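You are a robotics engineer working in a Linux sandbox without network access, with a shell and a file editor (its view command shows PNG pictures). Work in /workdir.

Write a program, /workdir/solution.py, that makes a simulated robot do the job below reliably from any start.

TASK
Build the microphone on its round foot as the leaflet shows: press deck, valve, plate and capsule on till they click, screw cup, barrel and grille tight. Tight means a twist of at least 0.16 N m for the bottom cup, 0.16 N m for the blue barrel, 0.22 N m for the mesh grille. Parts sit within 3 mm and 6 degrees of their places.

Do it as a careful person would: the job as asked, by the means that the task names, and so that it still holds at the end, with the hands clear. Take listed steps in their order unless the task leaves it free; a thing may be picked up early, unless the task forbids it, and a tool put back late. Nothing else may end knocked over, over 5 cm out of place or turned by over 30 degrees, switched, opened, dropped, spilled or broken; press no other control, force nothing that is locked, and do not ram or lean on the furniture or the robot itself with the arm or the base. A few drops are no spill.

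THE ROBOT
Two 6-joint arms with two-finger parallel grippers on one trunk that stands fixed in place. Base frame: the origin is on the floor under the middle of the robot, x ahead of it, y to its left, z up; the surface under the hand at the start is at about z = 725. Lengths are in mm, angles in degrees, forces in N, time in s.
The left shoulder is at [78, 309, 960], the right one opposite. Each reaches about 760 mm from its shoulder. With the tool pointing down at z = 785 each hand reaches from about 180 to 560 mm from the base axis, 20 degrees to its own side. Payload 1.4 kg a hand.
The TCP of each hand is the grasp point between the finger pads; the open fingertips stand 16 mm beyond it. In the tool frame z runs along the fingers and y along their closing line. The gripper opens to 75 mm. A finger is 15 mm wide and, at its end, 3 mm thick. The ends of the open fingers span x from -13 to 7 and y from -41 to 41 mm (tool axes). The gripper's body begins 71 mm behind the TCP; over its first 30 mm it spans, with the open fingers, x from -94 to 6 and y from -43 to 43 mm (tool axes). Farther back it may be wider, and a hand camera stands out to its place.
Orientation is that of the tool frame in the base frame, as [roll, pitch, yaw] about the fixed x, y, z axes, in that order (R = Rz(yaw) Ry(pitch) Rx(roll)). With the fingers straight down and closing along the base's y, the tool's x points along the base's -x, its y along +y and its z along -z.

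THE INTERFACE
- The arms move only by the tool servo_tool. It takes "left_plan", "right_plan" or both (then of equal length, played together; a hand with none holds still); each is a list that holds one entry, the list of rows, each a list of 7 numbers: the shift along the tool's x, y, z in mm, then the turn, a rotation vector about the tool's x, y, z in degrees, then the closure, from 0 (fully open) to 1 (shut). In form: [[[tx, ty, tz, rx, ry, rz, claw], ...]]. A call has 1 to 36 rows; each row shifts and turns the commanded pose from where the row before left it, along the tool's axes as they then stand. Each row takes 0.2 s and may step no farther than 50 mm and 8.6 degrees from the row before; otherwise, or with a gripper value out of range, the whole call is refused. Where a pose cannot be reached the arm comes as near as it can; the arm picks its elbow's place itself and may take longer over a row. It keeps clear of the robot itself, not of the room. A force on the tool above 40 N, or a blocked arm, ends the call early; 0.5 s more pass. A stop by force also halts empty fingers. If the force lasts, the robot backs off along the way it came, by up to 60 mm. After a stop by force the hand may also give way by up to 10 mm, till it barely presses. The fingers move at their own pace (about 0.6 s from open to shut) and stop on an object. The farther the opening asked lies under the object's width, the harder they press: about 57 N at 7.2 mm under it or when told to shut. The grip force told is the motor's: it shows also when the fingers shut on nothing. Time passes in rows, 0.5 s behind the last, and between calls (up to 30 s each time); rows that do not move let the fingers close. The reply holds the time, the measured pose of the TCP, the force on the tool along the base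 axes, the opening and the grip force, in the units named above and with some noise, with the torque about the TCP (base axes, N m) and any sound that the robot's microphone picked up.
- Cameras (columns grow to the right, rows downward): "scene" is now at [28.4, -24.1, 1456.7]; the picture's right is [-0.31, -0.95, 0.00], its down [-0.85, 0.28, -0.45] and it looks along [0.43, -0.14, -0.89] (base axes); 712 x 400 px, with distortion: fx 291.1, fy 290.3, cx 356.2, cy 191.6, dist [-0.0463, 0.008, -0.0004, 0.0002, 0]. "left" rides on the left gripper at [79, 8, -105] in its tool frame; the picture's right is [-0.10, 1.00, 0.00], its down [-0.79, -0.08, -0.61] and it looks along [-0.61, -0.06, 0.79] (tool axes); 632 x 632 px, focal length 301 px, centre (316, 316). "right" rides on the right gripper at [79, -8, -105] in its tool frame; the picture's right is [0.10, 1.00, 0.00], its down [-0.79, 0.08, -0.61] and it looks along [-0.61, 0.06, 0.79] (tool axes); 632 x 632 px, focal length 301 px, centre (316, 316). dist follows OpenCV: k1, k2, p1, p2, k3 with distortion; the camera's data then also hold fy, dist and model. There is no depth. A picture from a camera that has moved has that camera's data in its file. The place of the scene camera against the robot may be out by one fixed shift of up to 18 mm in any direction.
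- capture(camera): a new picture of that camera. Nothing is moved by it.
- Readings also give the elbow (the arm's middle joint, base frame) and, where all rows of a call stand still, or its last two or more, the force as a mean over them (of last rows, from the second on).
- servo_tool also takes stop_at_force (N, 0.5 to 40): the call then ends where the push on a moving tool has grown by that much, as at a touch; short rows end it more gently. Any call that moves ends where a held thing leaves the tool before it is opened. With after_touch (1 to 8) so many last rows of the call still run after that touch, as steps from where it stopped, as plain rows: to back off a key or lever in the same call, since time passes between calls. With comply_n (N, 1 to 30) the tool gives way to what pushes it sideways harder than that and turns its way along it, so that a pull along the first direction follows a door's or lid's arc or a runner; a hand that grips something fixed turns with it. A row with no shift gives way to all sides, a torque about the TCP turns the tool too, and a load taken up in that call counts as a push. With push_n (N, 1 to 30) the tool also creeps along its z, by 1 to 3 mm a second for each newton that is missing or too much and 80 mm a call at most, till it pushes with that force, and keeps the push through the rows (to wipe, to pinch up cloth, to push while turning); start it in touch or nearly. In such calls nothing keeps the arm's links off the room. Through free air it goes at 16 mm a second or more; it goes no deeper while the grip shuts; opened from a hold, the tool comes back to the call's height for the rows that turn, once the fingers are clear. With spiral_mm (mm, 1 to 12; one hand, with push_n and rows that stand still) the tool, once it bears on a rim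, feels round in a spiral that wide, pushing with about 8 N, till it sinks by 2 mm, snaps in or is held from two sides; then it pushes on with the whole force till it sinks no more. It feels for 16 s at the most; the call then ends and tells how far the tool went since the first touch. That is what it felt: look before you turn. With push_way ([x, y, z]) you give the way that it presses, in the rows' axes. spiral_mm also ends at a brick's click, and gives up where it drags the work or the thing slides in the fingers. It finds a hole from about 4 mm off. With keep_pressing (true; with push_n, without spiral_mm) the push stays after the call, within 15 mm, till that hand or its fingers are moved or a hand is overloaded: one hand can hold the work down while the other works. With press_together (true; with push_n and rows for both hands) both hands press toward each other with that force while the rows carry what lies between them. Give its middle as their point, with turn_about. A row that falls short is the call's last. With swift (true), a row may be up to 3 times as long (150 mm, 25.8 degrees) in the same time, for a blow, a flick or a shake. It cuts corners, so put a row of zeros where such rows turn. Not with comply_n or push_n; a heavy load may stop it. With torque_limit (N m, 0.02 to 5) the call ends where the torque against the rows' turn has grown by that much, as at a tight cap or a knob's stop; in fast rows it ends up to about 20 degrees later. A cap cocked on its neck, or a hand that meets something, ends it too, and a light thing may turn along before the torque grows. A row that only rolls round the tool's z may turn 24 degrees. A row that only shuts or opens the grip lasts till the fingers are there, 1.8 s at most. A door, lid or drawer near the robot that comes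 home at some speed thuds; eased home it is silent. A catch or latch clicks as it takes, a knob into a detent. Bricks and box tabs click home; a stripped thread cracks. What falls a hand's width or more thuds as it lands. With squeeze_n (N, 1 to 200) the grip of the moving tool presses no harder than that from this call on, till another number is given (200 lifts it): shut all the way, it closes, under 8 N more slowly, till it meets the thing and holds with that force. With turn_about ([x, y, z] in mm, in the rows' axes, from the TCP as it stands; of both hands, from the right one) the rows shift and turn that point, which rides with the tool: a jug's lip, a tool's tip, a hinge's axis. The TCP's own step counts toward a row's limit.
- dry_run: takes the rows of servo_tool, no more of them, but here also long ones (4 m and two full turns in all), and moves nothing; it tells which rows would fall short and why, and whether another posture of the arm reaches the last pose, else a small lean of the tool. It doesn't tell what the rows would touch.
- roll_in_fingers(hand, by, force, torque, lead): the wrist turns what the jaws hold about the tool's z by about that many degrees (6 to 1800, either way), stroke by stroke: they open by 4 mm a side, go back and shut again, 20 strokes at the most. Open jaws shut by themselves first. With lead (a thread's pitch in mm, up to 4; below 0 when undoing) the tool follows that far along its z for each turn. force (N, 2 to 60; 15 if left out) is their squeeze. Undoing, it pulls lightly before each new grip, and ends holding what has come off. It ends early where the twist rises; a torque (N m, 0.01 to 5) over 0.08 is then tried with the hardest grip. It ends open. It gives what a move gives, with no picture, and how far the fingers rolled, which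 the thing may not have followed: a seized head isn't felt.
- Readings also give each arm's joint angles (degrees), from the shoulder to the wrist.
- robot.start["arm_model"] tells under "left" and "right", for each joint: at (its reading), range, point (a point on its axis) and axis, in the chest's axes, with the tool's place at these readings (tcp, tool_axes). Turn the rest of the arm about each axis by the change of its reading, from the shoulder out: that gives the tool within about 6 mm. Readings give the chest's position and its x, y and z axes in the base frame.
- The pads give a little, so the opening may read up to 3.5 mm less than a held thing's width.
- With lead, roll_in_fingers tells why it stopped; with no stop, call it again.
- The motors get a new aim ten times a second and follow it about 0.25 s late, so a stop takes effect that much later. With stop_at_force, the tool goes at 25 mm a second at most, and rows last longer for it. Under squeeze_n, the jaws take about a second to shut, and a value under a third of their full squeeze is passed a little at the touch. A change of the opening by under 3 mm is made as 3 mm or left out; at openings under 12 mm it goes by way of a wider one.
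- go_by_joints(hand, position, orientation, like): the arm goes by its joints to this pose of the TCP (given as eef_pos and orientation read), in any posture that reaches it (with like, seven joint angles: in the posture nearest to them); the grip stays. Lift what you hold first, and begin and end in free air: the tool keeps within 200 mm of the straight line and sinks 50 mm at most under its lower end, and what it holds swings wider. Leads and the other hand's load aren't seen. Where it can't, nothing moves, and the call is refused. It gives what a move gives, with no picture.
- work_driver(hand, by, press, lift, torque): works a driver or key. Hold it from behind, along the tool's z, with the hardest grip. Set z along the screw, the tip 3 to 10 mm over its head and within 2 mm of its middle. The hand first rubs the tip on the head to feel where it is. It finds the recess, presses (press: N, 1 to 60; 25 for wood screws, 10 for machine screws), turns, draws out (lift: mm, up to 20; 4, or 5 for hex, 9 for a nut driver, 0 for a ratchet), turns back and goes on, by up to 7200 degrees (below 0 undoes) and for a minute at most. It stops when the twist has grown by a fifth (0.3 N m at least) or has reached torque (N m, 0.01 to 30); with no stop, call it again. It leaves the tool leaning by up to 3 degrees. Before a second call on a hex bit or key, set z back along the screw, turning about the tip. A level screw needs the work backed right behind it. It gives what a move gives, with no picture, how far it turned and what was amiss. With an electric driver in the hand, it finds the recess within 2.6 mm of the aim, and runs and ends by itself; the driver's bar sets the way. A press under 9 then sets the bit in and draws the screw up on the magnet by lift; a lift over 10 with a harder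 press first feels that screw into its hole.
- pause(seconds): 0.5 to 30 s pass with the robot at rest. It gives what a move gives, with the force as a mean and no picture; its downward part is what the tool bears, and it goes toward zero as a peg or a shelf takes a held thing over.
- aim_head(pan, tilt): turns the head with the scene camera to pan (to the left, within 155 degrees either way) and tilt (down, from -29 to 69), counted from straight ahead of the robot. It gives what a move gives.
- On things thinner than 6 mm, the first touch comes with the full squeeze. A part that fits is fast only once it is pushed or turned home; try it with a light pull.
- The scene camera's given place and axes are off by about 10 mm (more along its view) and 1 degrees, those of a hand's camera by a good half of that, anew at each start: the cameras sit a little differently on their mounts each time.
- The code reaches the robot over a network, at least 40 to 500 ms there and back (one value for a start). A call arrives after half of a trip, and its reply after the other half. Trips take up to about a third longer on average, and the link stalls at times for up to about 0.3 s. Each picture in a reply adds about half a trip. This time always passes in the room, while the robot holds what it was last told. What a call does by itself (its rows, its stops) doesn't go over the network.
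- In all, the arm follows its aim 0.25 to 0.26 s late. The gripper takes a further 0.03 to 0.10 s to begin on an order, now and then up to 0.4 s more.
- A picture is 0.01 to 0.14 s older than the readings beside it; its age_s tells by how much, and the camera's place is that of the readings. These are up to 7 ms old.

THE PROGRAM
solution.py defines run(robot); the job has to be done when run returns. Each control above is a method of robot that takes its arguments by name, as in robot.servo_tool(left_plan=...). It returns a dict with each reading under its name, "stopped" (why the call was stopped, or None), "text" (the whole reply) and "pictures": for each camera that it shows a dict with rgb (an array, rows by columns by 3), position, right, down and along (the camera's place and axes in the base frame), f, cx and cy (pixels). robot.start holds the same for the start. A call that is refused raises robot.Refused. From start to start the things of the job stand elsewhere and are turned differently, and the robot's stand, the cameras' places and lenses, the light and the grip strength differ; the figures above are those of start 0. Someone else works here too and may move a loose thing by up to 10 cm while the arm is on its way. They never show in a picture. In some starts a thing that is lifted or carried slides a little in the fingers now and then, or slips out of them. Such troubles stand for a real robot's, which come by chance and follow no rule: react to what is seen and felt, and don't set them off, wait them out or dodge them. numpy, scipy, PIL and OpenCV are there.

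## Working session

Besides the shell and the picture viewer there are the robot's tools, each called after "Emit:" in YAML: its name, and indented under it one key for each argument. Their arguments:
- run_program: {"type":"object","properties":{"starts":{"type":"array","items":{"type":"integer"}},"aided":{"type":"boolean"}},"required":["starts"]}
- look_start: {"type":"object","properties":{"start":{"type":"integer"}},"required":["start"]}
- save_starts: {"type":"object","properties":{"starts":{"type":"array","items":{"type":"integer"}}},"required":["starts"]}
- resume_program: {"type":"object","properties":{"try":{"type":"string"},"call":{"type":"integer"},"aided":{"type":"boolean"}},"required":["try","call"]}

Start 0 reads:
time: 0.0
left_eef_pos: [281.3, 428.2, 954.4]
left_orientation: [179.8, -1.1, -179.6]
left_force: [-1.0, -0.5, -0.4]
left_torque: [0.0, -0.01, 0.04]
left_gripper_width: 75.1
left_gripper_force: 0.0
left_joint angles: [-25.5, 6.0, 0.0, 104.3, 70.6, 90.7, -25.1]
left_elbow: [103.1, 320.9, 1223.1]
right_eef_pos: [344.7, -189.7, 956.4]
right_orientation: [179.4, -0.1, -179.7]
right_force: [0.3, -0.2, -0.8]
right_torque: [-0.03, 0.0, 0.03]
right_gripper_width: 75.1
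right_gripper_force: 0.2
right_joint angles: [18.3, 16.4, 0.0, 91.1, 72.4, 89.4, 17.9]
right_elbow: [149.9, -269.9, 1213.0]
chest position: [0.0, 0.1, 960.1]
chest axes: [[1.0, -0.0004, 0.0], [0.0004, 1.0, 0.0], [0.0, 0.0, 1.0]]
head pan, tilt: [-18.0, 63.0]
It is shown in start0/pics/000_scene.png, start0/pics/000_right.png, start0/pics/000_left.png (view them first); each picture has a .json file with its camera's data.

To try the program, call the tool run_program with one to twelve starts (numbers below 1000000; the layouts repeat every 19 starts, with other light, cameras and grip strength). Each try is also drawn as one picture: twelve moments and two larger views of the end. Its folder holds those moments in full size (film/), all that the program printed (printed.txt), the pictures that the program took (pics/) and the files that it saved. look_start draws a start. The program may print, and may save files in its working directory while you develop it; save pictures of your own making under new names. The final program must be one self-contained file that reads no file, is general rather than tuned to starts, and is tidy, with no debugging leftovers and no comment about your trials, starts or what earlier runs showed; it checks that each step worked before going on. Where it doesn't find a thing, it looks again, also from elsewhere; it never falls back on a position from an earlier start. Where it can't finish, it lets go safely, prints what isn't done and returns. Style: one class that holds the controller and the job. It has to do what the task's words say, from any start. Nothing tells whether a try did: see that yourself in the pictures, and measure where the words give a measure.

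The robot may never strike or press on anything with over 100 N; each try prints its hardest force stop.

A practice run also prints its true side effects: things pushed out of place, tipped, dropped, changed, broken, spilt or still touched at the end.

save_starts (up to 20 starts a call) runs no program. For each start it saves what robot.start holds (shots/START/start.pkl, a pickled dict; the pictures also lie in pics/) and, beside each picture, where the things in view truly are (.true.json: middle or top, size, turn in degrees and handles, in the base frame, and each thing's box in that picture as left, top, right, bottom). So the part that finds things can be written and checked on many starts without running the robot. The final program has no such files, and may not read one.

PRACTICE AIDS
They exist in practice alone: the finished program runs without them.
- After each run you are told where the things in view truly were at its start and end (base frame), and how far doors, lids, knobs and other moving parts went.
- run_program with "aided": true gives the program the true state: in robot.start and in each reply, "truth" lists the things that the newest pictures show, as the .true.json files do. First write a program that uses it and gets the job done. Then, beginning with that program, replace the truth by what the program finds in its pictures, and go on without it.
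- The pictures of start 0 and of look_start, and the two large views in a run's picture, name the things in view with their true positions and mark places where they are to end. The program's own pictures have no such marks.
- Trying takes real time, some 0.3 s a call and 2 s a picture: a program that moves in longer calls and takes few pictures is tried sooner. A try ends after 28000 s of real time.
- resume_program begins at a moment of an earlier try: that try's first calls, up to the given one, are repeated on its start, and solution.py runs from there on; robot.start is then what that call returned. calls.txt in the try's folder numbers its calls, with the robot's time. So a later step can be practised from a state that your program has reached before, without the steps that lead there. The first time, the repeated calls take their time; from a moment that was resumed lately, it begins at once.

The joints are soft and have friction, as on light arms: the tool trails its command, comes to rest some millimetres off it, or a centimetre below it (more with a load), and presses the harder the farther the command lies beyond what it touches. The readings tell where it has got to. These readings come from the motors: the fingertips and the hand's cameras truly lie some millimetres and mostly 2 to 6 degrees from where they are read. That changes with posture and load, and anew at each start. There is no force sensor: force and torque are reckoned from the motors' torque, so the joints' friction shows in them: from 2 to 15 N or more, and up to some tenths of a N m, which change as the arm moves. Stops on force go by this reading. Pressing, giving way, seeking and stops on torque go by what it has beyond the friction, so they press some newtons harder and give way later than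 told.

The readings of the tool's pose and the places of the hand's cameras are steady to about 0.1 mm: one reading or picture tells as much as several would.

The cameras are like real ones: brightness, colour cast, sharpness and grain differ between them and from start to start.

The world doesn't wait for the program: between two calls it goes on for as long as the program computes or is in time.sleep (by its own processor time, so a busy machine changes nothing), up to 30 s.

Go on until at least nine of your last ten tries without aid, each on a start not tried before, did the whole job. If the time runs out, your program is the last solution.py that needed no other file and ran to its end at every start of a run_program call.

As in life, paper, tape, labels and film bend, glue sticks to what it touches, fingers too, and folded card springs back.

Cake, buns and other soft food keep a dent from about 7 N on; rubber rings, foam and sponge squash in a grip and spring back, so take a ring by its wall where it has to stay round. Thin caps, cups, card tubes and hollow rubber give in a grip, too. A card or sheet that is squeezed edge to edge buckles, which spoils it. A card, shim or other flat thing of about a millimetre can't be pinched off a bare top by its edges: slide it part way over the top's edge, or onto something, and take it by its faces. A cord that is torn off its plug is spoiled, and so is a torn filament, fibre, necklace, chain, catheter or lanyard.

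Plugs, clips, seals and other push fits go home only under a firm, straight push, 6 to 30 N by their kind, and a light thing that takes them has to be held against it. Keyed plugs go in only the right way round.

```bash
cd /workdir; ls -laR . | head -50; for f in start0/pics/*.json; do echo $f; cat $f; echo; done; nproc; free -g; python3 --version
```

```text
.:
total 16
drwxr-xr-x  4 agent agent 4096 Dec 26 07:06 .
drwxr-xr-x 22 root  root  4096 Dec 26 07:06 ..
drwxr-xr-x  2 agent agent 4096 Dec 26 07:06 pics
drwxr-xr-x  3 agent agent 4096 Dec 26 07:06 start0

./pics:
total 8
drwxr-xr-x 2 agent agent 4096 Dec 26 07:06 .
drwxr-xr-x 4 agent agent 4096 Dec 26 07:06 ..

./start0:
total 12
drwxr-xr-x 3 agent agent 4096 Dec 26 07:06 .
drwxr-xr-x 4 agent agent 4096 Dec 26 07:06 ..
drwxr-xr-x 2 agent agent 4096 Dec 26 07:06 pics

./start0/pics:
total 1536
drwxr-xr-x 2 agent agent   4096 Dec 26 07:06 .
drwxr-xr-x 3 agent agent   4096 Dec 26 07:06 ..
-rw-r--r-- 1 agent agent    196 Jan  1  1970 000_left.json
-rw-r--r-- 1 agent agent 482209 Jan  1  1970 000_left.png
-rw-r--r-- 1 agent agent    197 Jan  1  1970 000_right.json
-rw-r--r-- 1 agent agent 615527 Jan  1  1970 000_right.png
-rw-r--r-- 1 agent agent    273 Jan  1  1970 000_scene.json
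-rw-r--r-- 1 agent agent 447376 Jan  1  1970 000_scene.png
start0/pics/000_left.json
{"position": [202.7, 434.1, 1060.9], "right": [0.0916, 0.9958, 0.0022], "down": [0.7987, -0.0748, 0.5971], "along": [0.5947, -0.053, -0.8021], "f": 300.9, "cx": 316.0, "cy": 316.0, "age_s": 0.043}
start0/pics/000_right.json
{"position": [266.0, -198.9, 1061.4], "right": [-0.1025, 0.9947, 0.0113], "down": [0.7872, 0.0742, 0.6123], "along": [0.6081, 0.0716, -0.7906], "f": 300.9, "cx": 316.0, "cy": 316.0, "age_s": 0.039}
start0/pics/000_scene.json
{"position": [28.4, -24.1, 1456.7], "right": [-0.3088, -0.9511, 0.0], "down": [-0.8471, 0.2751, -0.4547], "along": [0.4325, -0.1404, -0.8906], "f": 291.1, "cx": 356.2, "cy": 191.6, "fy": 290.3, "dist": [-0.0463, 0.008, -0.0004, 0.0002, 0], "model": "radial", "age_s": 0.02}
2
               total        used        free      shared  buff/cache   available
Mem:               3           0           3           0           0           3
Swap:              0           0           0
Python 3.13.15
```

View /workdir/start0/pics/000_scene.png

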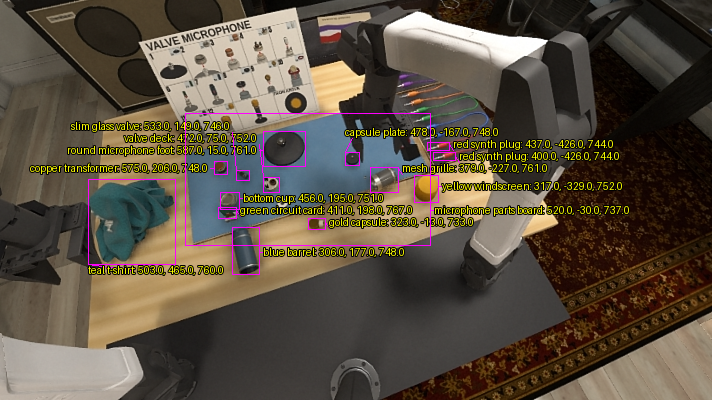

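View /workdir/start0/pics/000_right.png

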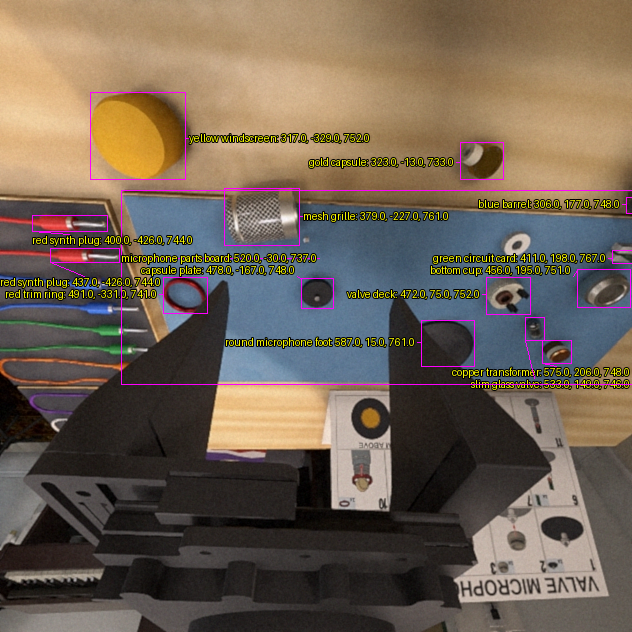

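View /workdir/start0/pics/000_left.png

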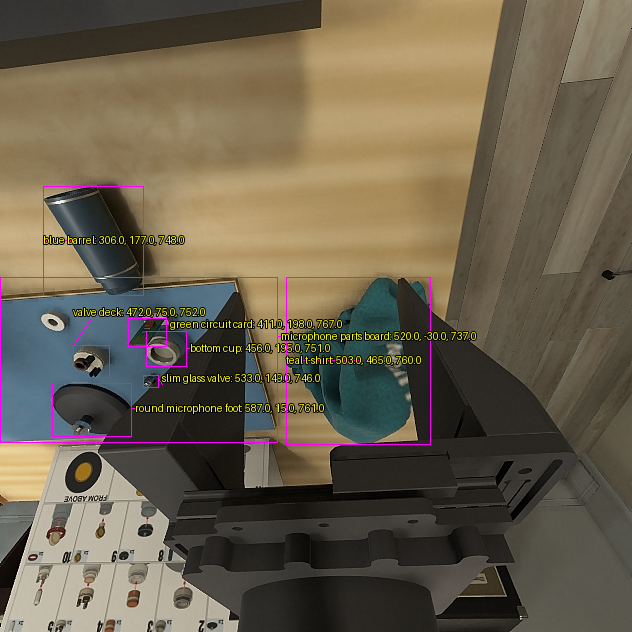

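Emit:
save_starts:
  starts: [0,1,2,3,4,5,6,7,8,9,10,11,12,13,14,15,16,17,18]

```text
shots/0: start.pkl, pics/000_scene.true.json, pics/000_right.true.json, pics/000_left.true.json
shots/1: start.pkl, pics/000_scene.true.json, pics/000_right.true.json, pics/000_left.true.json
shots/2: start.pkl, pics/000_scene.true.json, pics/000_right.true.json, pics/000_left.true.json
shots/3: start.pkl, pics/000_scene.true.json, pics/000_right.true.json, pics/000_left.true.json
shots/4: start.pkl, pics/000_scene.true.json, pics/000_right.true.json, pics/000_left.true.json
shots/5: start.pkl, pics/000_scene.true.json, pics/000_right.true.json, pics/000_left.true.json
shots/6: start.pkl, pics/000_scene.true.json, pics/000_right.true.json, pics/000_left.true.json
shots/7: start.pkl, pics/000_scene.true.json, pics/000_right.true.json, pics/000_left.true.json
shots/8: start.pkl, pics/000_scene.true.json, pics/000_right.true.json, pics/000_left.true.json
shots/9: start.pkl, pics/000_scene.true.json, pics/000_right.true.json, pics/000_left.true.json
shots/10: start.pkl, pics/000_scene.true.json, pics/000_right.true.json, pics/000_left.true.json
shots/11: start.pkl, pics/000_scene.true.json, pics/000_right.true.json, pics/000_left.true.json
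shots/12: start.pkl, pics/000_scene.true.json, pics/000_right.true.json, pics/000_left.true.json
shots/13: start.pkl, pics/000_scene.true.json, pics/000_right.true.json, pics/000_left.true.json
shots/14: start.pkl, pics/000_scene.true.json, pics/000_right.true.json, pics/000_left.true.json
shots/15: start.pkl, pics/000_scene.true.json, pics/000_right.true.json, pics/000_left.true.json
shots/16: start.pkl, pics/000_scene.true.json, pics/000_right.true.json, pics/000_left.true.json
shots/17: start.pkl, pics/000_scene.true.json, pics/000_right.true.json, pics/000_left.true.json
shots/18: start.pkl, pics/000_scene.true.json, pics/000_right.true.json, pics/000_left.true.json
```

```bash
cd /workdir; ls -R shots | head -30; cat shots/0/pics/*scene*.true.json; python3 -c "
import pickle
d=pickle.load(open('shots/0/start.pkl','rb'))
for k,v in d.items():
    if k!='pictures': print(k,':',v)
"; pip list 2>/dev/null
```

```text
shots:
0
1
10
11
12
13
14
15
16
17
18
2
3
4
5
6
7
8
9

shots/0:
pics
start.pkl

shots/0/pics:
000_left.json
000_left.png
000_left.true.json
000_right.json
{"time_s": 0.0, "things": [{"name": "round microphone foot", "centre": [587.0, 15.0, 761.0], "size": [124.0, 124.0, 49.0], "yaw": 109.0, "tilt": 0, "foot_top_z": [737.0, 786.0], "box": [263, 131, 305, 166]}, {"name": "copper transformer", "centre": [575.0, 206.0, 748.0], "size": [28.0, 28.0, 22.0], "yaw": -156.0, "tilt": 0, "foot_top_z": [737.0, 759.0], "box": [214, 161, 227, 174]}, {"name": "green circuit card", "centre": [411.0, 198.0, 767.0], "size": [24.0, 8.0, 60.0], "yaw": -90.0, "tilt": 2, "foot_top_z": [737.0, 797.0], "box": [218, 207, 236, 218]}, {"name": "red trim ring", "centre": [491.0, -331.0, 741.0], "size": [50.0, 50.0, 9.0], "yaw": -9.0, "tilt": 0, "foot_top_z": [737.0, 746.0]}, {"name":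 "yellow windscreen", "centre": [317.0, -329.0, 752.0], "size": [60.0, 60.0, 54.0], "yaw": 78.0, "tilt": 0, "foot_top_z": [725.0, 779.0], "box": [414, 175, 438, 202]}, {"name": "bottom cup", "centre": [456.0, 195.0, 751.0], "size": [47.0, 47.0, 28.0], "yaw": -91.0, "tilt": 0, "foot_top_z": [737.0, 765.0], "box": [220, 192, 239, 209]}, {"name": "valve deck", "centre": [472.0, 75.0, 752.0], "size": [39.0, 39.0, 30.0], "yaw": -8.0, "tilt": 0, "foot_top_z": [737.0, 766.0], "box": [263, 177, 279, 192]}, {"name": "slim glass valve", "centre": [533.0, 149.0, 746.0], "size": [18.0, 18.0, 42.0], "yaw": 127.0, "tilt": 90, "foot_top_z": [735.0, 756.0], "box": [236, 170, 249, 180]}, {"name": "blue barrel", "centre": [306.0, 177.0, 748.0], "size": [47.0, 47.0, 108.0], "yaw": 4.0, "tilt": 90, "foot_top_z": [725.0, 772.0], "box": [232, 227, 259, 274]}, {"name": "capsule plate", "centre": [478.0, -167.0, 748.0], "size": [39.0, 39.0, 23.0], "yaw": -105.0, "tilt": 0, "foot_top_z": [737.0, 760.0], "box": [345, 152, 359, 165]}, {"name": "gold capsule", "centre": [323.0, -13.0, 733.0], "size": [30.0, 18.0, 40.0], "yaw": 161.0, "tilt": 98, "foot_top_z": [721.0, 745.0], "box": [308, 218, 325, 229]}, {"name": "mesh grille", "centre": [379.0, -227.0, 761.0], "size": [47.0, 47.0, 66.0], "yaw": 10.0, "tilt": 90, "foot_top_z": [731.0, 790.0], "box": [370, 167, 398, 192]}, {"name": "teal t-shirt", "centre": [503.0, 465.0, 760.0], "corners": [[514.0, 352.0, 735.0], [611.0, 406.0, 729.0], [526.0, 555.0, 737.0], [394.0, 534.0, 728.0]], "top_z": 854.0, "own_corners": [[423.0, 471.0, 727.0], [502.0, 491.0, 726.0], [521.0, 367.0, 726.0], [443.0, 538.0, 728.0]], "lies_open": 0.18, "neck": [596.0, 413.0, 727.0], "box": [88, 179, 175, 264]}, {"name": "microphone parts board", "centre": [520.0, -30.0, 737.0],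 "size": [680.0, 300.0, 24.0], "yaw": -90.0, "tilt": 0, "foot_top_z": [725.0, 749.0], "box": [185, 113, 430, 245]}, {"name": "red synth plug", "centre": [400.0, -426.0, 744.0], "size": [14.0, 14.0, 70.0], "yaw": 0.0, "tilt": 90, "foot_top_z": [737.0, 751.0], "box": [433, 152, 455, 160]}, {"name": "red synth plug", "centre": [437.0, -426.0, 744.0], "size": [14.0, 14.0, 70.0], "yaw": 0.0, "tilt": 90, "foot_top_z": [737.0, 751.0], "box": [427, 142, 449, 150]}]}stopped : None
text : time: 0.0
left_eef_pos: [281.3, 428.2, 954.4]
left_orientation: [179.8, -1.1, -179.6]
left_force: [-1.0, -0.5, -0.4]
left_torque: [0.0, -0.01, 0.04]
left_gripper_width: 75.1
left_gripper_force: 0.0
left_joint angles: [-25.5, 6.0, 0.0, 104.3, 70.6, 90.7, -25.1]
left_elbow: [103.1, 320.9, 1223.1]
right_eef_pos: [344.7, -189.7, 956.4]
right_orientation: [179.4, -0.1, -179.7]
right_force: [0.3, -0.2, -0.8]
right_torque: [-0.03, 0.0, 0.03]
right_gripper_width: 75.1
right_gripper_force: 0.2
right_joint angles: [18.3, 16.4, 0.0, 91.1, 72.4, 89.4, 17.9]
right_elbow: [149.9, -269.9, 1213.0]
chest position: [0.0, 0.1, 960.1]
chest axes: [[1.0, -0.0004, 0.0], [0.0004, 1.0, 0.0], [0.0, 0.0, 1.0]]
head pan, tilt: [-18.0, 63.0]
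time : 0.0
left_eef_pos : [281.3, 428.2, 954.4]
left_orientation : [179.8, -1.1, -179.6]
left_force : [-1.0, -0.5, -0.4]
left_torque : [0.0, -0.01, 0.04]
left_gripper_width : 75.1
left_gripper_force : 0.0
left_joint angles : [-25.5, 6.0, 0.0, 104.3, 70.6, 90.7, -25.1]
left_elbow : [103.1, 320.9, 1223.1]
right_eef_pos : [344.7, -189.7, 956.4]
right_orientation : [179.4, -0.1, -179.7]
right_force : [0.3, -0.2, -0.8]
right_torque : [-0.03, 0.0, 0.03]
right_gripper_width : 75.1
right_gripper_force : 0.2
right_joint angles : [18.3, 16.4, 0.0, 91.1, 72.4, 89.4, 17.9]
right_elbow : [149.9, -269.9, 1213.0]
chest position : [0.0, 0.1, 960.1]
chest axes : [[1.0, -0.0004, 0.0], [0.0004, 1.0, 0.0], [0.0, 0.0, 1.0]]
head pan, tilt : [-18.0, 63.0]
arm_model : {'left': {'at': [-25.51, 6.04, 0.0, 104.25, 70.63, 90.66, -25.11], 'range': [[-148.0, 173.0], [-88.0, 118.0], [0.0, 0.0], [2.0, 175.0], [-88.0, 88.0], [2.0, 178.0], [-118.0, 118.0]], 'point': [[60.0, 300.0, -40.9], [78.1, 308.6, 0.0], [78.1, 308.6, 0.0], [103.1, 320.6, 262.5], [329.3, 428.5, 233.8], [363.9, 445.0, 159.2], [327.5, 428.1, 124.5]], 'axis': [[0.0, 0.0, -1.0], [-0.4307, 0.9025, 0.0], [0.0, 0.0, 0.0], [-0.4307, 0.9025, 0.0], [-0.4307, 0.9025, 0.0], [0.9024, 0.4307, -0.0162], [0.0195, -0.0035, 0.9998]], 'slides': [False, False, False, False, False, False, False], 'tcp': [281.0, 428.3, -5.6], 'tool_axes': [[-0.9998, -0.007, 0.0195], [-0.007, 1.0, 0.0036], [-0.0195, 0.0035, -0.9998]]}, 'right': {'at': [18.3, 16.44, 0.0, 91.11, 72.37, 89.37, 17.94], 'range': [[-148.0, 173.0], [-88.0, 118.0], [0.0, 0.0], [2.0, 175.0], [-88.0, 88.0], [2.0, 178.0], [-118.0, 118.0]], 'point': [[60.0, -300.0, -40.9], [79.0, -293.7, 0.0], [79.0, -293.7, 0.0], [149.9, -270.2, 253.2], [388.9, -191.2, 236.6], [426.5, -178.8, 162.7], [388.9, -190.8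, 127.3]], 'axis': [[0.0, 0.0, 1.0], [-0.314, 0.9494, 0.0], [0.0, 0.0, 0.0], [-0.314, 0.9494, 0.0], [-0.314, 0.9494, 0.0], [-0.9494, -0.314, -0.0016], [-0.0019, 0.011, -0.9999]], 'slides': [False, False, False, False, False, False, False], 'tcp': [344.7, -189.6, -3.6], 'tool_axes': [[-1.0, -0.0062, 0.0018], [-0.0062, 0.9999, 0.011], [-0.0019, 0.011, -0.9999]]}}
```

```bash
cd /workdir; ls shots/0/pics; cat > /tmp/sum.py <<'E'
import json,glob
names=["round microphone foot","bottom cup","valve deck","slim glass valve","capsule plate","gold capsule","blue barrel","mesh grille","copper transformer","green circuit card","red trim ring","yellow windscreen","microphone parts board"]
T={}
for s in range(19):
    d={}
    for c in ['scene','left','right']:
        for t in json.load(open(f'shots/{s}/pics/000_{c}.true.json'))['things']:
            d.setdefault(t['name'],t)
    T[s]=d
for n in names:
    print(n)
    for s in range(19):
        t=T[s].get(n)
        print('  ',s,None if t is None else (t['centre'],t['size'],t['yaw'],t['tilt'],t['foot_top_z']))
for s in range(19):
    print(s,[k for k in T[s] if k not in names])
E
python3 /tmp/sum.py | sed 's/\.0//g'
```

```text
000_left.json
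000_left.png
000_left.true.json
000_right.json
000_right.png
000_right.true.json
000_scene.json
000_scene.png
000_scene.true.json
round microphone foot
   0 ([587, 15, 761], [124, 124, 49], 109, 0, [737, 786])
   1 ([576, -99, 761], [124, 124, 49], 111, 0, [737, 786])
   2 ([635, 57, 761], [124, 124, 49], -99, 0, [737, 786])
   3 ([552, -1, 761], [124, 124, 49], 14, 0, [737, 786])
   4 ([575, 8, 761], [124, 124, 49], 148, 0, [737, 786])
   5 ([587, -7, 761], [124, 124, 49], 148, 0, [737, 786])
   6 ([635, 31, 761], [124, 124, 49], 162, 0, [737, 786])
   7 ([537, -26, 761], [124, 124, 49], -150, 0, [737, 786])
   8 ([490, -30, 761], [124, 124, 49], -90, 0, [737, 786])
   9 ([574, -22, 761], [124, 124, 49], -84, 0, [737, 786])
   10 ([566, -77, 761], [124, 124, 49], -19, 0, [737, 786])
   11 ([569, -86, 761], [124, 124, 49], -152, 0, [737, 786])
   12 ([611, 7, 761], [124, 124, 49], 70, 0, [737, 786])
   13 ([579, 31, 761], [124, 124, 49], 153, 0, [737, 786])
   14 ([526, -74, 761], [124, 124, 49], 18, 0, [737, 786])
   15 ([530, -46, 761], [124, 124, 49], -106, 0, [737, 786])
   16 ([558, -59, 761], [124, 124, 49], 142, 0, [737, 786])
   17 ([572, -3, 761], [124, 124, 49], -144, 0, [737, 786])
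   18 ([581, -109, 761], [124, 124, 49], 156, 0, [737, 786])
bottom cup
   0 ([456, 195, 751], [47, 47, 28], -91, 0, [737, 765])
   1 ([460, 125, 751], [47, 47, 28], -90, 0, [737, 765])
   2 ([614, 227, 751], [47, 47, 28], 176, 0, [737, 765])
   3 ([410, 175, 751], [47, 47, 28], -90, 0, [737, 765])
   4 ([494, 202, 751], [47, 47, 28], 92, 0, [737, 765])
   5 ([567, 126, 751], [47, 47, 28], -97, 0, [737, 765])
   6 ([529, 157, 751], [47, 47, 28], 90, 0, [737, 765])
   7 ([554, 205, 751], [47, 47, 28], -161, 0, [737, 765])
   8 ([410, 125, 751], [47, 47, 28], -90, 0, [737, 765])
   9 ([413, 96, 751], [47, 47, 28], 2, 0, [737, 765])
   10 ([621, 150, 751], [47, 47, 28], -85, 0, [737, 765])
   11 ([410, 125, 751], [47, 47, 28], -90, 0, [737, 765])
   12 ([460, 125, 751], [47, 47, 28], -90, 0, [737, 765])
   13 ([408, 132, 751], [47, 47, 28], -90, 0, [737, 765])
   14 ([453, 201, 751], [47, 47, 28], 6, 0, [737, 765])
   15 ([461, 158, 751], [47, 47, 28], -95, 0, [737, 765])
   16 ([475, 148, 751], [47, 47, 28], 2, 0, [737, 765])
   17 ([410, 125, 751], [47, 47, 28], -90, 0, [737, 765])
   18 ([460, 75, 751], [47, 47, 28], -90, 0, [737, 765])
valve deck
   0 ([472, 75, 752], [39, 39, 30], -8, 0, [737, 766])
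   1 ([561, 98, 752], [39, 39, 30], 28, 0, [737, 766])
   2 ([552, 204, 752], [39, 39, 30], 75, 0, [737, 766])
   3 ([516, 164, 752], [39, 39, 30], 118, 0, [737, 766])
   4 ([428, 146, 752], [39, 39, 30], -105, 0, [737, 766])
   5 ([439, 134, 752], [39, 39, 30], 175, 0, [737, 766])
   6 ([539, 244, 752], [39, 39, 30], -49, 0, [737, 766])
   7 ([577, 102, 752], [39, 39, 30], -113, 0, [737, 766])
   8 ([519, 144, 752], [39, 39, 30], -35, 0, [737, 766])
   9 ([530, 156, 752], [39, 39, 30], -135, 0, [737, 766])
   10 ([529, 123, 752], [39, 39, 30], -125, 0, [737, 766])
   11 ([478, 170, 752], [39, 39, 30], -25, 0, [737, 766])
   12 ([550, 208, 752], [39, 39, 30], -114, 0, [737, 766])
   13 ([483, 146, 752], [39, 39, 30], -90, 0, [737, 766])
   14 ([470, 115, 752], [39, 39, 30], -7, 0, [737, 766])
   15 ([472, 75, 752], [39, 39, 30], -12, 0, [737, 766])
   16 ([570, 208, 752], [39, 39, 30], 171, 0, [737, 766])
   17 ([512, 121, 752], [39, 39, 30], 89, 0, [737, 766])
   18 ([554, 69, 752], [39, 39, 30], 13, 0, [737, 766])
slim glass valve
   0 ([533, 149, 746], [18, 18, 42], 127, 90, [735, 756])
   1 ([586, 209, 746], [18, 18, 42], 152, 90, [735, 756])
   2 ([463, 181, 746], [18, 18, 42], -30, 90, [735, 756])
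   3 ([431, 81, 746], [18, 18, 42], -89, 91, [733, 758])
   4 ([480, 142, 746], [18, 18, 42], -138, 90, [735, 756])
   5 ([558, 193, 746], [18, 18, 42], -155, 90, [735, 756])
   6 ([484, 131, 746], [18, 18, 42], 28, 90, [735, 756])
   7 ([424, 85, 746], [18, 18, 42], -153, 90, [735, 756])
   8 ([504, 95, 746], [18, 18, 42], 92, 90, [735, 756])
   9 ([461, 92, 746], [18, 18, 42], 103, 90, [735, 756])
   10 ([455, 153, 746], [18, 18, 42], -41, 90, [735, 756])
   11 ([465, 82, 746], [18, 18, 42], -155, 90, [735, 756])
   12 ([455, 58, 761], [18, 18, 42], -90, 0, [739, 782])
   13 ([565, 174, 746], [18, 18, 42], -25, 90, [735, 756])
   14 ([540, 78, 746], [18, 18, 42], 52, 90, [735, 756])
   15 ([558, 81, 746], [18, 18, 42], 70, 90, [735, 756])
   16 ([575, 80, 746], [18, 18, 42], 149, 90, [735, 756])
   17 ([399, 89, 746], [18, 18, 42], 95, 91, [733, 758])
   18 ([515, 0, 746], [18, 18, 42], 106, 90, [735, 756])
capsule plate
   0 ([478, -167, 748], [39, 39, 23], -105, 0, [737, 760])
   1 ([371, -4, 736], [39, 39, 23], 166, 0, [725, 748])
   2 ([467, 78, 748], [39, 39, 23], -4, 0, [737, 760])
   3 ([359, -34, 743], [39, 39, 23], 165, 36, [720, 766])
   4 ([333, -52, 736], [39, 39, 23], -59, 0, [725, 748])
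   5 ([386, -44, 748], [39, 39, 23], 174, 0, [737, 760])
   6 ([409, 8, 743], [39, 39, 23], 164, 39, [720, 767])
   7 ([358, 28, 743], [39, 39, 23], 86, 34, [722, 764])
   8 ([324, -81, 736], [39, 39, 23], -124, 0, [725, 748])
   9 ([360, -8, 743], [39, 39, 23], -100, 43, [719, 768])
   10 ([380, -44, 736], [39, 39, 23], 109, 0, [725, 748])
   11 ([379, -138, 748], [39, 39, 23], -63, 0, [737, 760])
   12 ([485, -164, 748], [39, 39, 23], -178, 0, [737, 760])
   13 ([447, -48, 748], [39, 39, 23], -148, 0, [737, 760])
   14 ([342, -81, 736], [39, 39, 23], 166, 0, [725, 748])
   15 ([413, -164, 749], [39, 39, 23], 101, 2, [737, 761])
   16 ([389, -84, 736], [39, 39, 23], -22, 0, [725, 748])
   17 ([325, 27, 736], [39, 39, 23], -132, 0, [725, 748])
   18 ([375, -69, 736], [39, 39, 23], -43, 0, [725, 748])
gold capsule
   0 ([323, -13, 733], [30, 18, 40], 161, 98, [721, 745])
   1 ([539, 10, 745], [30, 18, 40], 11, 98, [733, 757])
   2 ([533, -91, 745], [30, 18, 40], -92, 98, [733, 757])
   3 ([328, -114, 733], [30, 18, 40], -73, 98, [721, 745])
   4 ([530, -155, 745], [30, 18, 40], 24, 98, [733, 757])
   5 ([345, -130, 733], [30, 18, 40], 110, 98, [721, 745])
   6 ([490, -123, 745], [30, 18, 40], -127, 98, [733, 757])
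   7 ([384, -32, 744], [30, 18, 40], -62, 98, [731, 757])
   8 ([473, -164, 745], [30, 18, 40], -54, 98, [733, 757])
   9 ([458, -145, 745], [30, 18, 40], 33, 98, [733, 757])
   10 ([448, -68, 745], [30, 18, 40], 88, 98, [733, 757])
   11 ([320, -17, 733], [30, 18, 40], 11, 98, [721, 745])
   12 ([414, 31, 740], [30, 18, 40], -93, 121, [722, 758])
   13 ([515, -132, 745], [30, 18, 40], -30, 98, [733, 757])
   14 ([397, -13, 745], [30, 18, 40], -176, 98, [733, 757])
   15 ([381, -40, 744], [30, 18, 40], -50, 99, [731, 758])
   16 ([428, -8, 745], [30, 18, 40], -165, 98, [733, 757])
   17 ([447, -178, 745], [30, 18, 40], 26, 98, [733, 757])
   18 ([382, -169, 733], [30, 18, 40], 28, 98, [721, 744])
blue barrel
   0 ([306, 177, 748], [47, 47, 108], 4, 90, [725, 772])
   1 ([386, 249, 748], [47, 47, 108], 102, 90, [725, 772])
   2 ([387, 157, 755], [47, 47, 108], -127, 82, [720, 791])
   3 ([328, 316, 753], [47, 47, 108], 138, 99, [717, 790])
   4 ([226, 222, 749], [47, 47, 108], 42, 90, [717, 780])
   5 ([315, 232, 748], [47, 47, 108], -109, 90, [725, 772])
   6 ([361, 313, 748], [47, 47, 108], -78, 90, [725, 772])
   7 ([326, 214, 753], [47, 47, 108], -120, 85, [721, 786])
   8 ([385, 282, 760], [47, 47, 108], -56, 90, [732, 788])
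   9 ([317, 265, 753], [47, 47, 108], -112, 85, [721, 785])
   10 ([369, 159, 753], [47, 47, 108], 122, 85, [721, 785])
   11 ([341, 323, 748], [47, 47, 108], 126, 90, [720, 776])
   12 ([364, 221, 748], [47, 47, 108], 105, 90, [725, 772])
   13 ([311, 221, 748], [47, 47, 108], 16, 90, [725, 772])
   14 ([306, 180, 748], [47, 47, 108], 123, 90, [725, 772])
   15 ([302, 232, 749], [47, 47, 108], -137, 90, [717, 780])
   16 ([358, 274, 748], [47, 47, 108], 158, 90, [725, 772])
   17 ([381, 282, 760], [47, 47, 108], 70, 90, [732, 788])
   18 ([435, 247, 760], [47, 47, 108], -6, 89, [732, 788])
mesh grille
   0 ([379, -227, 761], [47, 47, 66], 10, 90, [731, 790])
   1 ([386, -220, 754], [47, 47, 66], -179, 102, [724, 784])
   2 ([379, -330, 748], [47, 47, 66], 68, 90, [725, 772])
   3 ([410, -202, 770], [47, 47, 66], -90, 0, [737, 803])
   4 ([308, -210, 749], [47, 47, 66], 167, 90, [720, 777])
   5 ([326, -210, 748], [47, 47, 66], 159, 90, [725, 772])
   6 ([452, -240, 761], [47, 47, 66], -23, 90, [737, 785])
   7 ([314, -232, 748], [47, 47, 66], -116, 90, [720, 776])
   8 ([311, -202, 748], [47, 47, 66], -141, 90, [725, 772])
   9 ([411, -209, 761], [47, 47, 66], 66, 90, [733, 788])
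   10 ([368, -202, 748], [47, 47, 66], 124, 90, [725, 772])
   11 ([314, -226, 748], [47, 47, 66], 152, 90, [725, 772])
   12 ([331, -186, 749], [47, 47, 66], -108, 90, [715, 782])
   13 ([321, -214, 749], [47, 47, 66], 95, 90, [723, 774])
   14 ([332, -340, 748], [47, 47, 66], -27, 90, [725, 772])
   15 ([330, -216, 748], [47, 47, 66], 178, 90, [725, 772])
   16 ([363, -354, 748], [47, 47, 66], 108, 90, [725, 772])
   17 ([323, -235, 748], [47, 47, 66], -43, 90, [725, 772])
   18 ([418, -295, 760], [47, 47, 66], 124, 89, [732, 788])
copper transformer
   0 ([575, 206, 748], [28, 28, 22], -156, 0, [737, 759])
   1 ([500, 199, 748], [28, 28, 22], 48, 0, [737, 759])
   2 ([521, 111, 748], [28, 28, 22], -88, 0, [737, 759])
   3 ([577, 208, 748], [28, 28, 22], 75, 0, [737, 759])
   4 ([564, 135, 748], [28, 28, 22], -138, 0, [737, 759])
   5 ([432, 69, 748], [28, 28, 22], -39, 0, [737, 759])
   6 ([624, 197, 748], [28, 28, 22], -38, 0, [737, 759])
   7 ([475, 177, 748], [28, 28, 22], 145, 0, [737, 759])
   8 ([450, 208, 748], [28, 28, 22], -91, 0, [737, 759])
   9 ([480, 210, 748], [28, 28, 22], -90, 0, [737, 759])
   10 ([579, 57, 748], [28, 28, 22], -61, 0, [737, 759])
   11 ([585, 151, 748], [28, 28, 22], 75, 0, [737, 759])
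   12 ([628, 131, 748], [28, 28, 22], -49, 0, [737, 759])
   13 ([520, 205, 748], [28, 28, 22], -59, 0, [737, 759])
   14 ([581, 185, 748], [28, 28, 22], 120, 0, [737, 759])
   15 ([480, 210, 748], [28, 28, 22], -90, 0, [737, 759])
   16 ([633, 133, 748], [28, 28, 22], -33, 0, [737, 759])
   17 ([534, 199, 748], [28, 28, 22], 33, 0, [737, 759])
   18 ([520, 139, 748], [28, 28, 22], -11, 0, [737, 759])
green circuit card
   0 ([411, 198, 767], [24, 8, 60], -90, 2, [737, 797])
   1 ([461, 198, 767], [24, 8, 60], -90, 2, [737, 797])
   2 ([461, 248, 767], [24, 8, 60], -90, 2, [737, 797])
   3 ([411, 248, 767], [24, 8, 60], -90, 2, [737, 797])
   4 ([411, 198, 767], [24, 8, 60], -90, 2, [737, 797])
   5 ([411, 198, 767], [24, 8, 60], -90, 2, [737, 797])
   6 ([461, 248, 767], [24, 8, 60], -90, 2, [737, 797])
   7 ([411, 198, 767], [24, 8, 60], -90, 2, [737, 797])
   8 ([411, 198, 767], [24, 8, 60], -90, 2, [737, 797])
   9 ([411, 198, 767], [24, 8, 60], -90, 2, [737, 797])
   10 ([461, 198, 767], [24, 8, 60], -90, 2, [737, 797])
   11 ([411, 198, 767], [24, 8, 60], -90, 2, [737, 797])
   12 ([461, 198, 767], [24, 8, 60], -90, 2, [737, 797])
   13 ([409, 205, 767], [24, 8, 60], -90, 2, [737, 797])
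   14 ([411, 198, 767], [24, 8, 60], -90, 2, [737, 797])
   15 ([411, 198, 767], [24, 8, 60], -90, 2, [737, 797])
   16 ([461, 198, 767], [24, 8, 60], -90, 2, [737, 797])
   17 ([411, 198, 767], [24, 8, 60], -90, 2, [737, 797])
   18 ([461, 148, 767], [24, 8, 60], -90, 2, [737, 797])
red trim ring
   0 ([491, -331, 741], [50, 50, 9], -9, 0, [737, 746])
   1 ([586, -305, 741], [50, 50, 9], -116, 0, [737, 746])
   2 ([551, -223, 741], [50, 50, 9], 19, 0, [737, 746])
   3 ([509, -276, 741], [50, 50, 9], -70, 0, [737, 746])
   4 ([502, -268, 741], [50, 50, 9], -107, 0, [737, 746])
   5 ([499, -311, 741], [50, 50, 9], -17, 0, [737, 746])
   6 ([575, -234, 741], [50, 50, 9], 82, 0, [737, 746])
   7 ([549, -289, 741], [50, 50, 9], 16, 0, [737, 746])
   8 ([574, -226, 741], [50, 50, 9], 166, 0, [737, 746])
   9 ([518, -231, 741], [50, 50, 9], -31, 0, [737, 746])
   10 ([540, -283, 741], [50, 50, 9], 83, 0, [737, 746])
   11 ([558, -270, 741], [50, 50, 9], -152, 0, [737, 746])
   12 ([607, -290, 741], [50, 50, 9], -108, 0, [737, 746])
   13 ([564, -217, 741], [50, 50, 9], 91, 0, [737, 746])
   14 ([520, -276, 741], [50, 50, 9], -51, 0, [737, 746])
   15 ([549, -240, 741], [50, 50, 9], -73, 0, [737, 746])
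   16 ([570, -232, 741], [50, 50, 9], 112, 0, [737, 746])
   17 ([570, -237, 741], [50, 50, 9], -83, 0, [737, 746])
   18 ([569, -282, 741], [50, 50, 9], 83, 0, [737, 746])
yellow windscreen
   0 ([317, -329, 752], [60, 60, 54], 78, 0, [725, 779])
   1 ([421, -327, 764], [60, 60, 54], 8, 0, [737, 791])
   2 ([360, -232, 752], [60, 60, 54], -26, 0, [725, 779])
   3 ([306, -249, 752], [60, 60, 54], 177, 0, [725, 779])
   4 ([410, -335, 764], [60, 60, 54], -90, 0, [737, 791])
   5 ([318, -323, 752], [60, 60, 54], 6, 0, [725, 779])
   6 ([367, -281, 752], [60, 60, 54], -137, 0, [725, 779])
   7 ([342, -291, 758], [60, 60, 54], -178, 13, [725, 792])
   8 ([325, -298, 752], [60, 60, 54], 136, 0, [725, 779])
   9 ([309, -205, 752], [60, 60, 54], -124, 0, [725, 779])
   10 ([430, -337, 764], [60, 60, 54], 163, 0, [737, 791])
   11 ([312, -353, 752], [60, 60, 54], -81, 0, [725, 779])
   12 ([460, -335, 764], [60, 60, 54], -90, 0, [737, 791])
   13 ([325, -334, 752], [60, 60, 54], 135, 0, [725, 779])
   14 ([333, -204, 752], [60, 60, 54], 27, 0, [725, 779])
   15 ([352, -308, 760], [60, 60, 54], -71, 18, [722, 797])
   16 ([390, -237, 758], [60, 60, 54], -31, 13, [723, 793])
   17 ([347, -331, 759], [60, 60, 54], -23, 15, [723, 795])
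   18 ([379, -383, 752], [60, 60, 54], -20, 0, [725, 779])
microphone parts board
   0 ([520, -30, 737], [680, 300, 24], -90, 0, [725, 749])
   1 None
   2 ([570, 20, 737], [680, 300, 24], -90, 0, [725, 749])
   3 None
   4 ([520, -30, 737], [680, 300, 24], -90, 0, [725, 749])
   5 ([520, -30, 737], [680, 300, 24], -90, 0, [725, 749])
   6 ([570, 20, 737], [680, 300, 24], -90, 0, [725, 749])
   7 ([520, -30, 737], [680, 300, 24], -90, 0, [725, 749])
   8 ([520, -30, 737], [680, 300, 24], -90, 0, [725, 749])
   9 ([520, -30, 737], [680, 300, 24], -90, 0, [725, 749])
   10 None
   11 None
   12 ([570, -30, 737], [680, 300, 24], -90, 0, [725, 749])
   13 ([516, -24, 737], [680, 300, 24], -90, 0, [725, 749])
   14 ([520, -30, 737], [680, 300, 24], -90, 0, [725, 749])
   15 None
   16 ([570, -30, 737], [680, 300, 24], -90, 0, [725, 749])
   17 ([520, -30, 737], [680, 300, 24], -90, 0, [725, 749])
   18 ([570, -80, 737], [680, 300, 24], -90, 0, [725, 749])
0 ['teal t-shirt', 'red synth plug']
1 ['red synth plug', 'blue synth plug', 'teal t-shirt']
2 ['red synth plug', 'blue synth plug']
3 ['red synth plug', 'blue synth plug']
4 ['teal t-shirt', 'red synth plug']
5 ['teal t-shirt', 'red synth plug']
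6 ['red synth plug', 'blue synth plug']
7 ['red synth plug', 'blue synth plug']
8 ['red synth plug', 'blue synth plug']
9 ['teal t-shirt', 'red synth plug']
10 ['red synth plug', 'blue synth plug']
11 ['red synth plug', 'teal t-shirt', 'blue synth plug']
12 ['red synth plug', 'blue synth plug']
13 ['teal t-shirt', 'red synth plug']
14 ['teal t-shirt', 'red synth plug']
15 ['red synth plug', 'blue synth plug', 'teal t-shirt']
16 ['teal t-shirt', 'red synth plug']
17 ['red synth plug', 'blue synth plug']
18 ['red synth plug', 'blue synth plug']
```

```bash
cd /workdir; mkdir -p /tmp/v; python3 -c "
import pickle,numpy as np
from PIL import Image
ims=[]
for s in range(19):
    d=pickle.load(open(f'shots/{s}/start.pkl','rb'))
    ims.append(d['pictures']['scene']['rgb'])
    print(s,d['head pan, tilt'],d['left_eef_pos'],d['right_eef_pos'],d['pictures']['scene']['position'],d['chest position'])
for k in range(0,19,6):
    g=ims[k:k+6]
    while len(g)<6:g.append(np.zeros_like(g[0]))
    Image.fromarray(np.vstack([np.hstack(g[i:i+2]) for i in (0,2,4)])).save(f'/tmp/v/sc{k}.png')
print(d['pictures']['scene'].keys(),d['pictures']['left'].keys())
"
```

```text
0 [-18.0, 63.0] [281.3, 428.2, 954.4] [344.7, -189.7, 956.4] [  28.4  -24.1 1456.7] [0.0, 0.1, 960.1]
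1 [3.7, 59.2] [284.8, 429.7, 955.0] [366.3, -257.3, 956.5] [  38.3    5.4 1462.1] [-0.1, 0.0, 960.2]
2 [-8.1, 58.6] [346.6, 190.6, 955.9] [309.3, -119.0, 956.9] [  38.6  -12.2 1463. ] [0.0, -0.0, 960.0]
3 [-3.1, 61.4] [311.1, 116.9, 994.3] [350.3, -179.9, 956.1] [  34.7   -4.5 1458.8] [0.0, 0.1, 959.9]
4 [-0.3, 63.0] [273.1, 449.7, 952.6] [282.4, -175.8, 994.4] [ 3.2200e+01 -4.0000e-01  1.4566e+03] [-0.0, 0.1, 960.1]
5 [-12.3, 64.4] [276.6, 442.4, 953.8] [349.5, -180.3, 956.0] [  28.   -16.2 1454.9] [-0.1, 0.0, 959.9]
6 [-1.4, 61.3] [346.3, 190.0, 956.6] [309.2, -121.2, 956.8] [  35.    -2.  1459.1] [-0.1, -0.2, 960.1]
7 [-6.4, 61.1] [321.3, 82.8, 957.2] [305.8, -129.9, 956.8] [  34.9   -9.1 1459.3] [-0.0, 0.1, 960.0]
8 [-6.7, 52.9] [314.2, 106.1, 955.7] [304.4, -136.1, 977.9] [  47.6  -11.  1472. ] [-0.2, 0.0, 960.0]Traceback (most recent call last):
  File "<string>", line 8, in <module>
    print(s,d['head pan, tilt'],d['left_eef_pos'],d['right_eef_pos'],d['pictures']['scene']['position'],d['chest position'])
            ~^^^^^^^^^^^^^^^^^^
KeyError: 'head pan, tilt'
```

View /tmp/v/sc0.png

```text
The path /tmp/v/sc0.png does not exist. Please provide a valid path.
```

```bash
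cd /workdir; mkdir -p /tmp/v; python3 -c "
import pickle,numpy as np
from PIL import Image
ims=[]
for s in range(19):
    d=pickle.load(open(f'shots/{s}/start.pkl','rb'))
    ims.append(d['pictures']['scene']['rgb'])
    print(s,d.get('head pan, tilt'),d['left_eef_pos'],d['right_eef_pos'],d['pictures']['scene']['position'],d['pictures']['scene']['along'],d['chest position'])
for k in range(0,19,6):
    g=ims[k:k+6]
    while len(g)<6:g.append(np.zeros_like(g[0]))
    Image.fromarray(np.vstack([np.hstack(g[i:i+2]) for i in (0,2,4)])).save(f'/tmp/v/sc{k}.png')
print(d['pictures']['scene'].keys(),d['pictures']['left'].keys())
"
```

```text
0 [-18.0, 63.0] [281.3, 428.2, 954.4] [344.7, -189.7, 956.4] [  28.4  -24.1 1456.7] [ 0.4325 -0.1404 -0.8906] [0.0, 0.1, 960.1]
1 [3.7, 59.2] [284.8, 429.7, 955.0] [366.3, -257.3, 956.5] [  38.3    5.4 1462.1] [ 0.5109  0.0329 -0.859 ] [-0.1, 0.0, 960.2]
2 [-8.1, 58.6] [346.6, 190.6, 955.9] [309.3, -119.0, 956.9] [  38.6  -12.2 1463. ] [ 0.5159 -0.074  -0.8534] [0.0, -0.0, 960.0]
3 [-3.1, 61.4] [311.1, 116.9, 994.3] [350.3, -179.9, 956.1] [  34.7   -4.5 1458.8] [ 0.4775 -0.0263 -0.8782] [0.0, 0.1, 959.9]
4 [-0.3, 63.0] [273.1, 449.7, 952.6] [282.4, -175.8, 994.4] [ 3.2200e+01 -4.0000e-01  1.4566e+03] [ 0.4539 -0.0024 -0.8911] [-0.0, 0.1, 960.1]
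5 [-12.3, 64.4] [276.6, 442.4, 953.8] [349.5, -180.3, 956.0] [  28.   -16.2 1454.9] [ 0.4223 -0.0925 -0.9017] [-0.1, 0.0, 959.9]
6 [-1.4, 61.3] [346.3, 190.0, 956.6] [309.2, -121.2, 956.8] [  35.    -2.  1459.1] [ 0.48   -0.012  -0.8772] [-0.1, -0.2, 960.1]
7 [-6.4, 61.1] [321.3, 82.8, 957.2] [305.8, -129.9, 956.8] [  34.9   -9.1 1459.3] [ 0.4799 -0.0539 -0.8757] [-0.0, 0.1, 960.0]
8 [-6.7, 52.9] [314.2, 106.1, 955.7] [304.4, -136.1, 977.9] [  47.6  -11.  1472. ] [ 0.5994 -0.0708 -0.7973] [-0.2, 0.0, 960.0]
9 None [270.5, 452.4, 953.3] [305.6, -130.5, 1000.9] [ -557.6 -2564.4  2008.9] [-0.1568  0.8954 -0.4167] [0.0, -0.1, 959.9]
10 [2.1, 60.4] [283.3, 432.4, 1009.3] [344.7, -249.6, 955.8] [  36.4    3.  1460.3] [ 0.4932  0.0181 -0.8697] [0.0, 0.1, 960.0]
11 [-20.0, 68.8] [283.4, 425.1, 993.3] [318.3, -232.6, 955.7] [  17.9  -23.3 1449.4] [ 0.3405 -0.124  -0.932 ] [-0.0, -0.1, 959.9]
12 [0.8, 60.4] [305.2, 130.3, 956.0] [348.8, -183.2, 956.7] [3.6500e+01 1.1000e+00 1.4603e+03] [ 0.4936  0.0063 -0.8697] [0.1, 0.1, 960.1]
13 [-27.3, 68.8] [329.6, 515.8, 958.2] [302.1, -138.3, 956.2] [  14.3  -31.1 1449.4] [ 0.3219 -0.1664 -0.932 ] [0.0, 0.1, 960.1]
14 [-24.7, 62.5] [356.3, 475.5, 956.3] [341.4, -197.4, 956.1] [  25.7  -33.  1457.3] [ 0.419  -0.1927 -0.8873] [-0.1, -0.0, 960.2]
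15 [1.4, 61.4] [287.1, 426.8, 955.9] [350.0, -277.0, 956.3] [  34.9    2.  1458.9] [ 0.4785  0.0116 -0.878 ] [-0.0, 0.1, 960.1]
16 [-9.4, 62.2] [274.9, 444.1, 954.9] [293.2, -159.2, 1019.5] [  32.4  -13.  1457.7] [ 0.4596 -0.0761 -0.8849] [0.1, -0.1, 959.9]
17 [4.7, 65.8] [307.8, 123.9, 957.2] [341.0, -197.6, 956.3] [  27.     6.1 1452.9] [ 0.4082  0.0336 -0.9123] [0.0, -0.1, 960.0]
18 [7.7, 49.4] [323.9, 88.4, 956.2] [304.2, -250.9, 955.8] [  52.3   13.3 1477.9] [ 0.6454  0.0873 -0.7588] [-0.2, 0.2, 960.1]
dict_keys(['position', 'right', 'down', 'along', 'f', 'cx', 'cy', 'fy', 'dist', 'model', 'age_s', 'rgb']) dict_keys(['position', 'right', 'down', 'along', 'f', 'cx', 'cy', 'age_s', 'rgb'])
```

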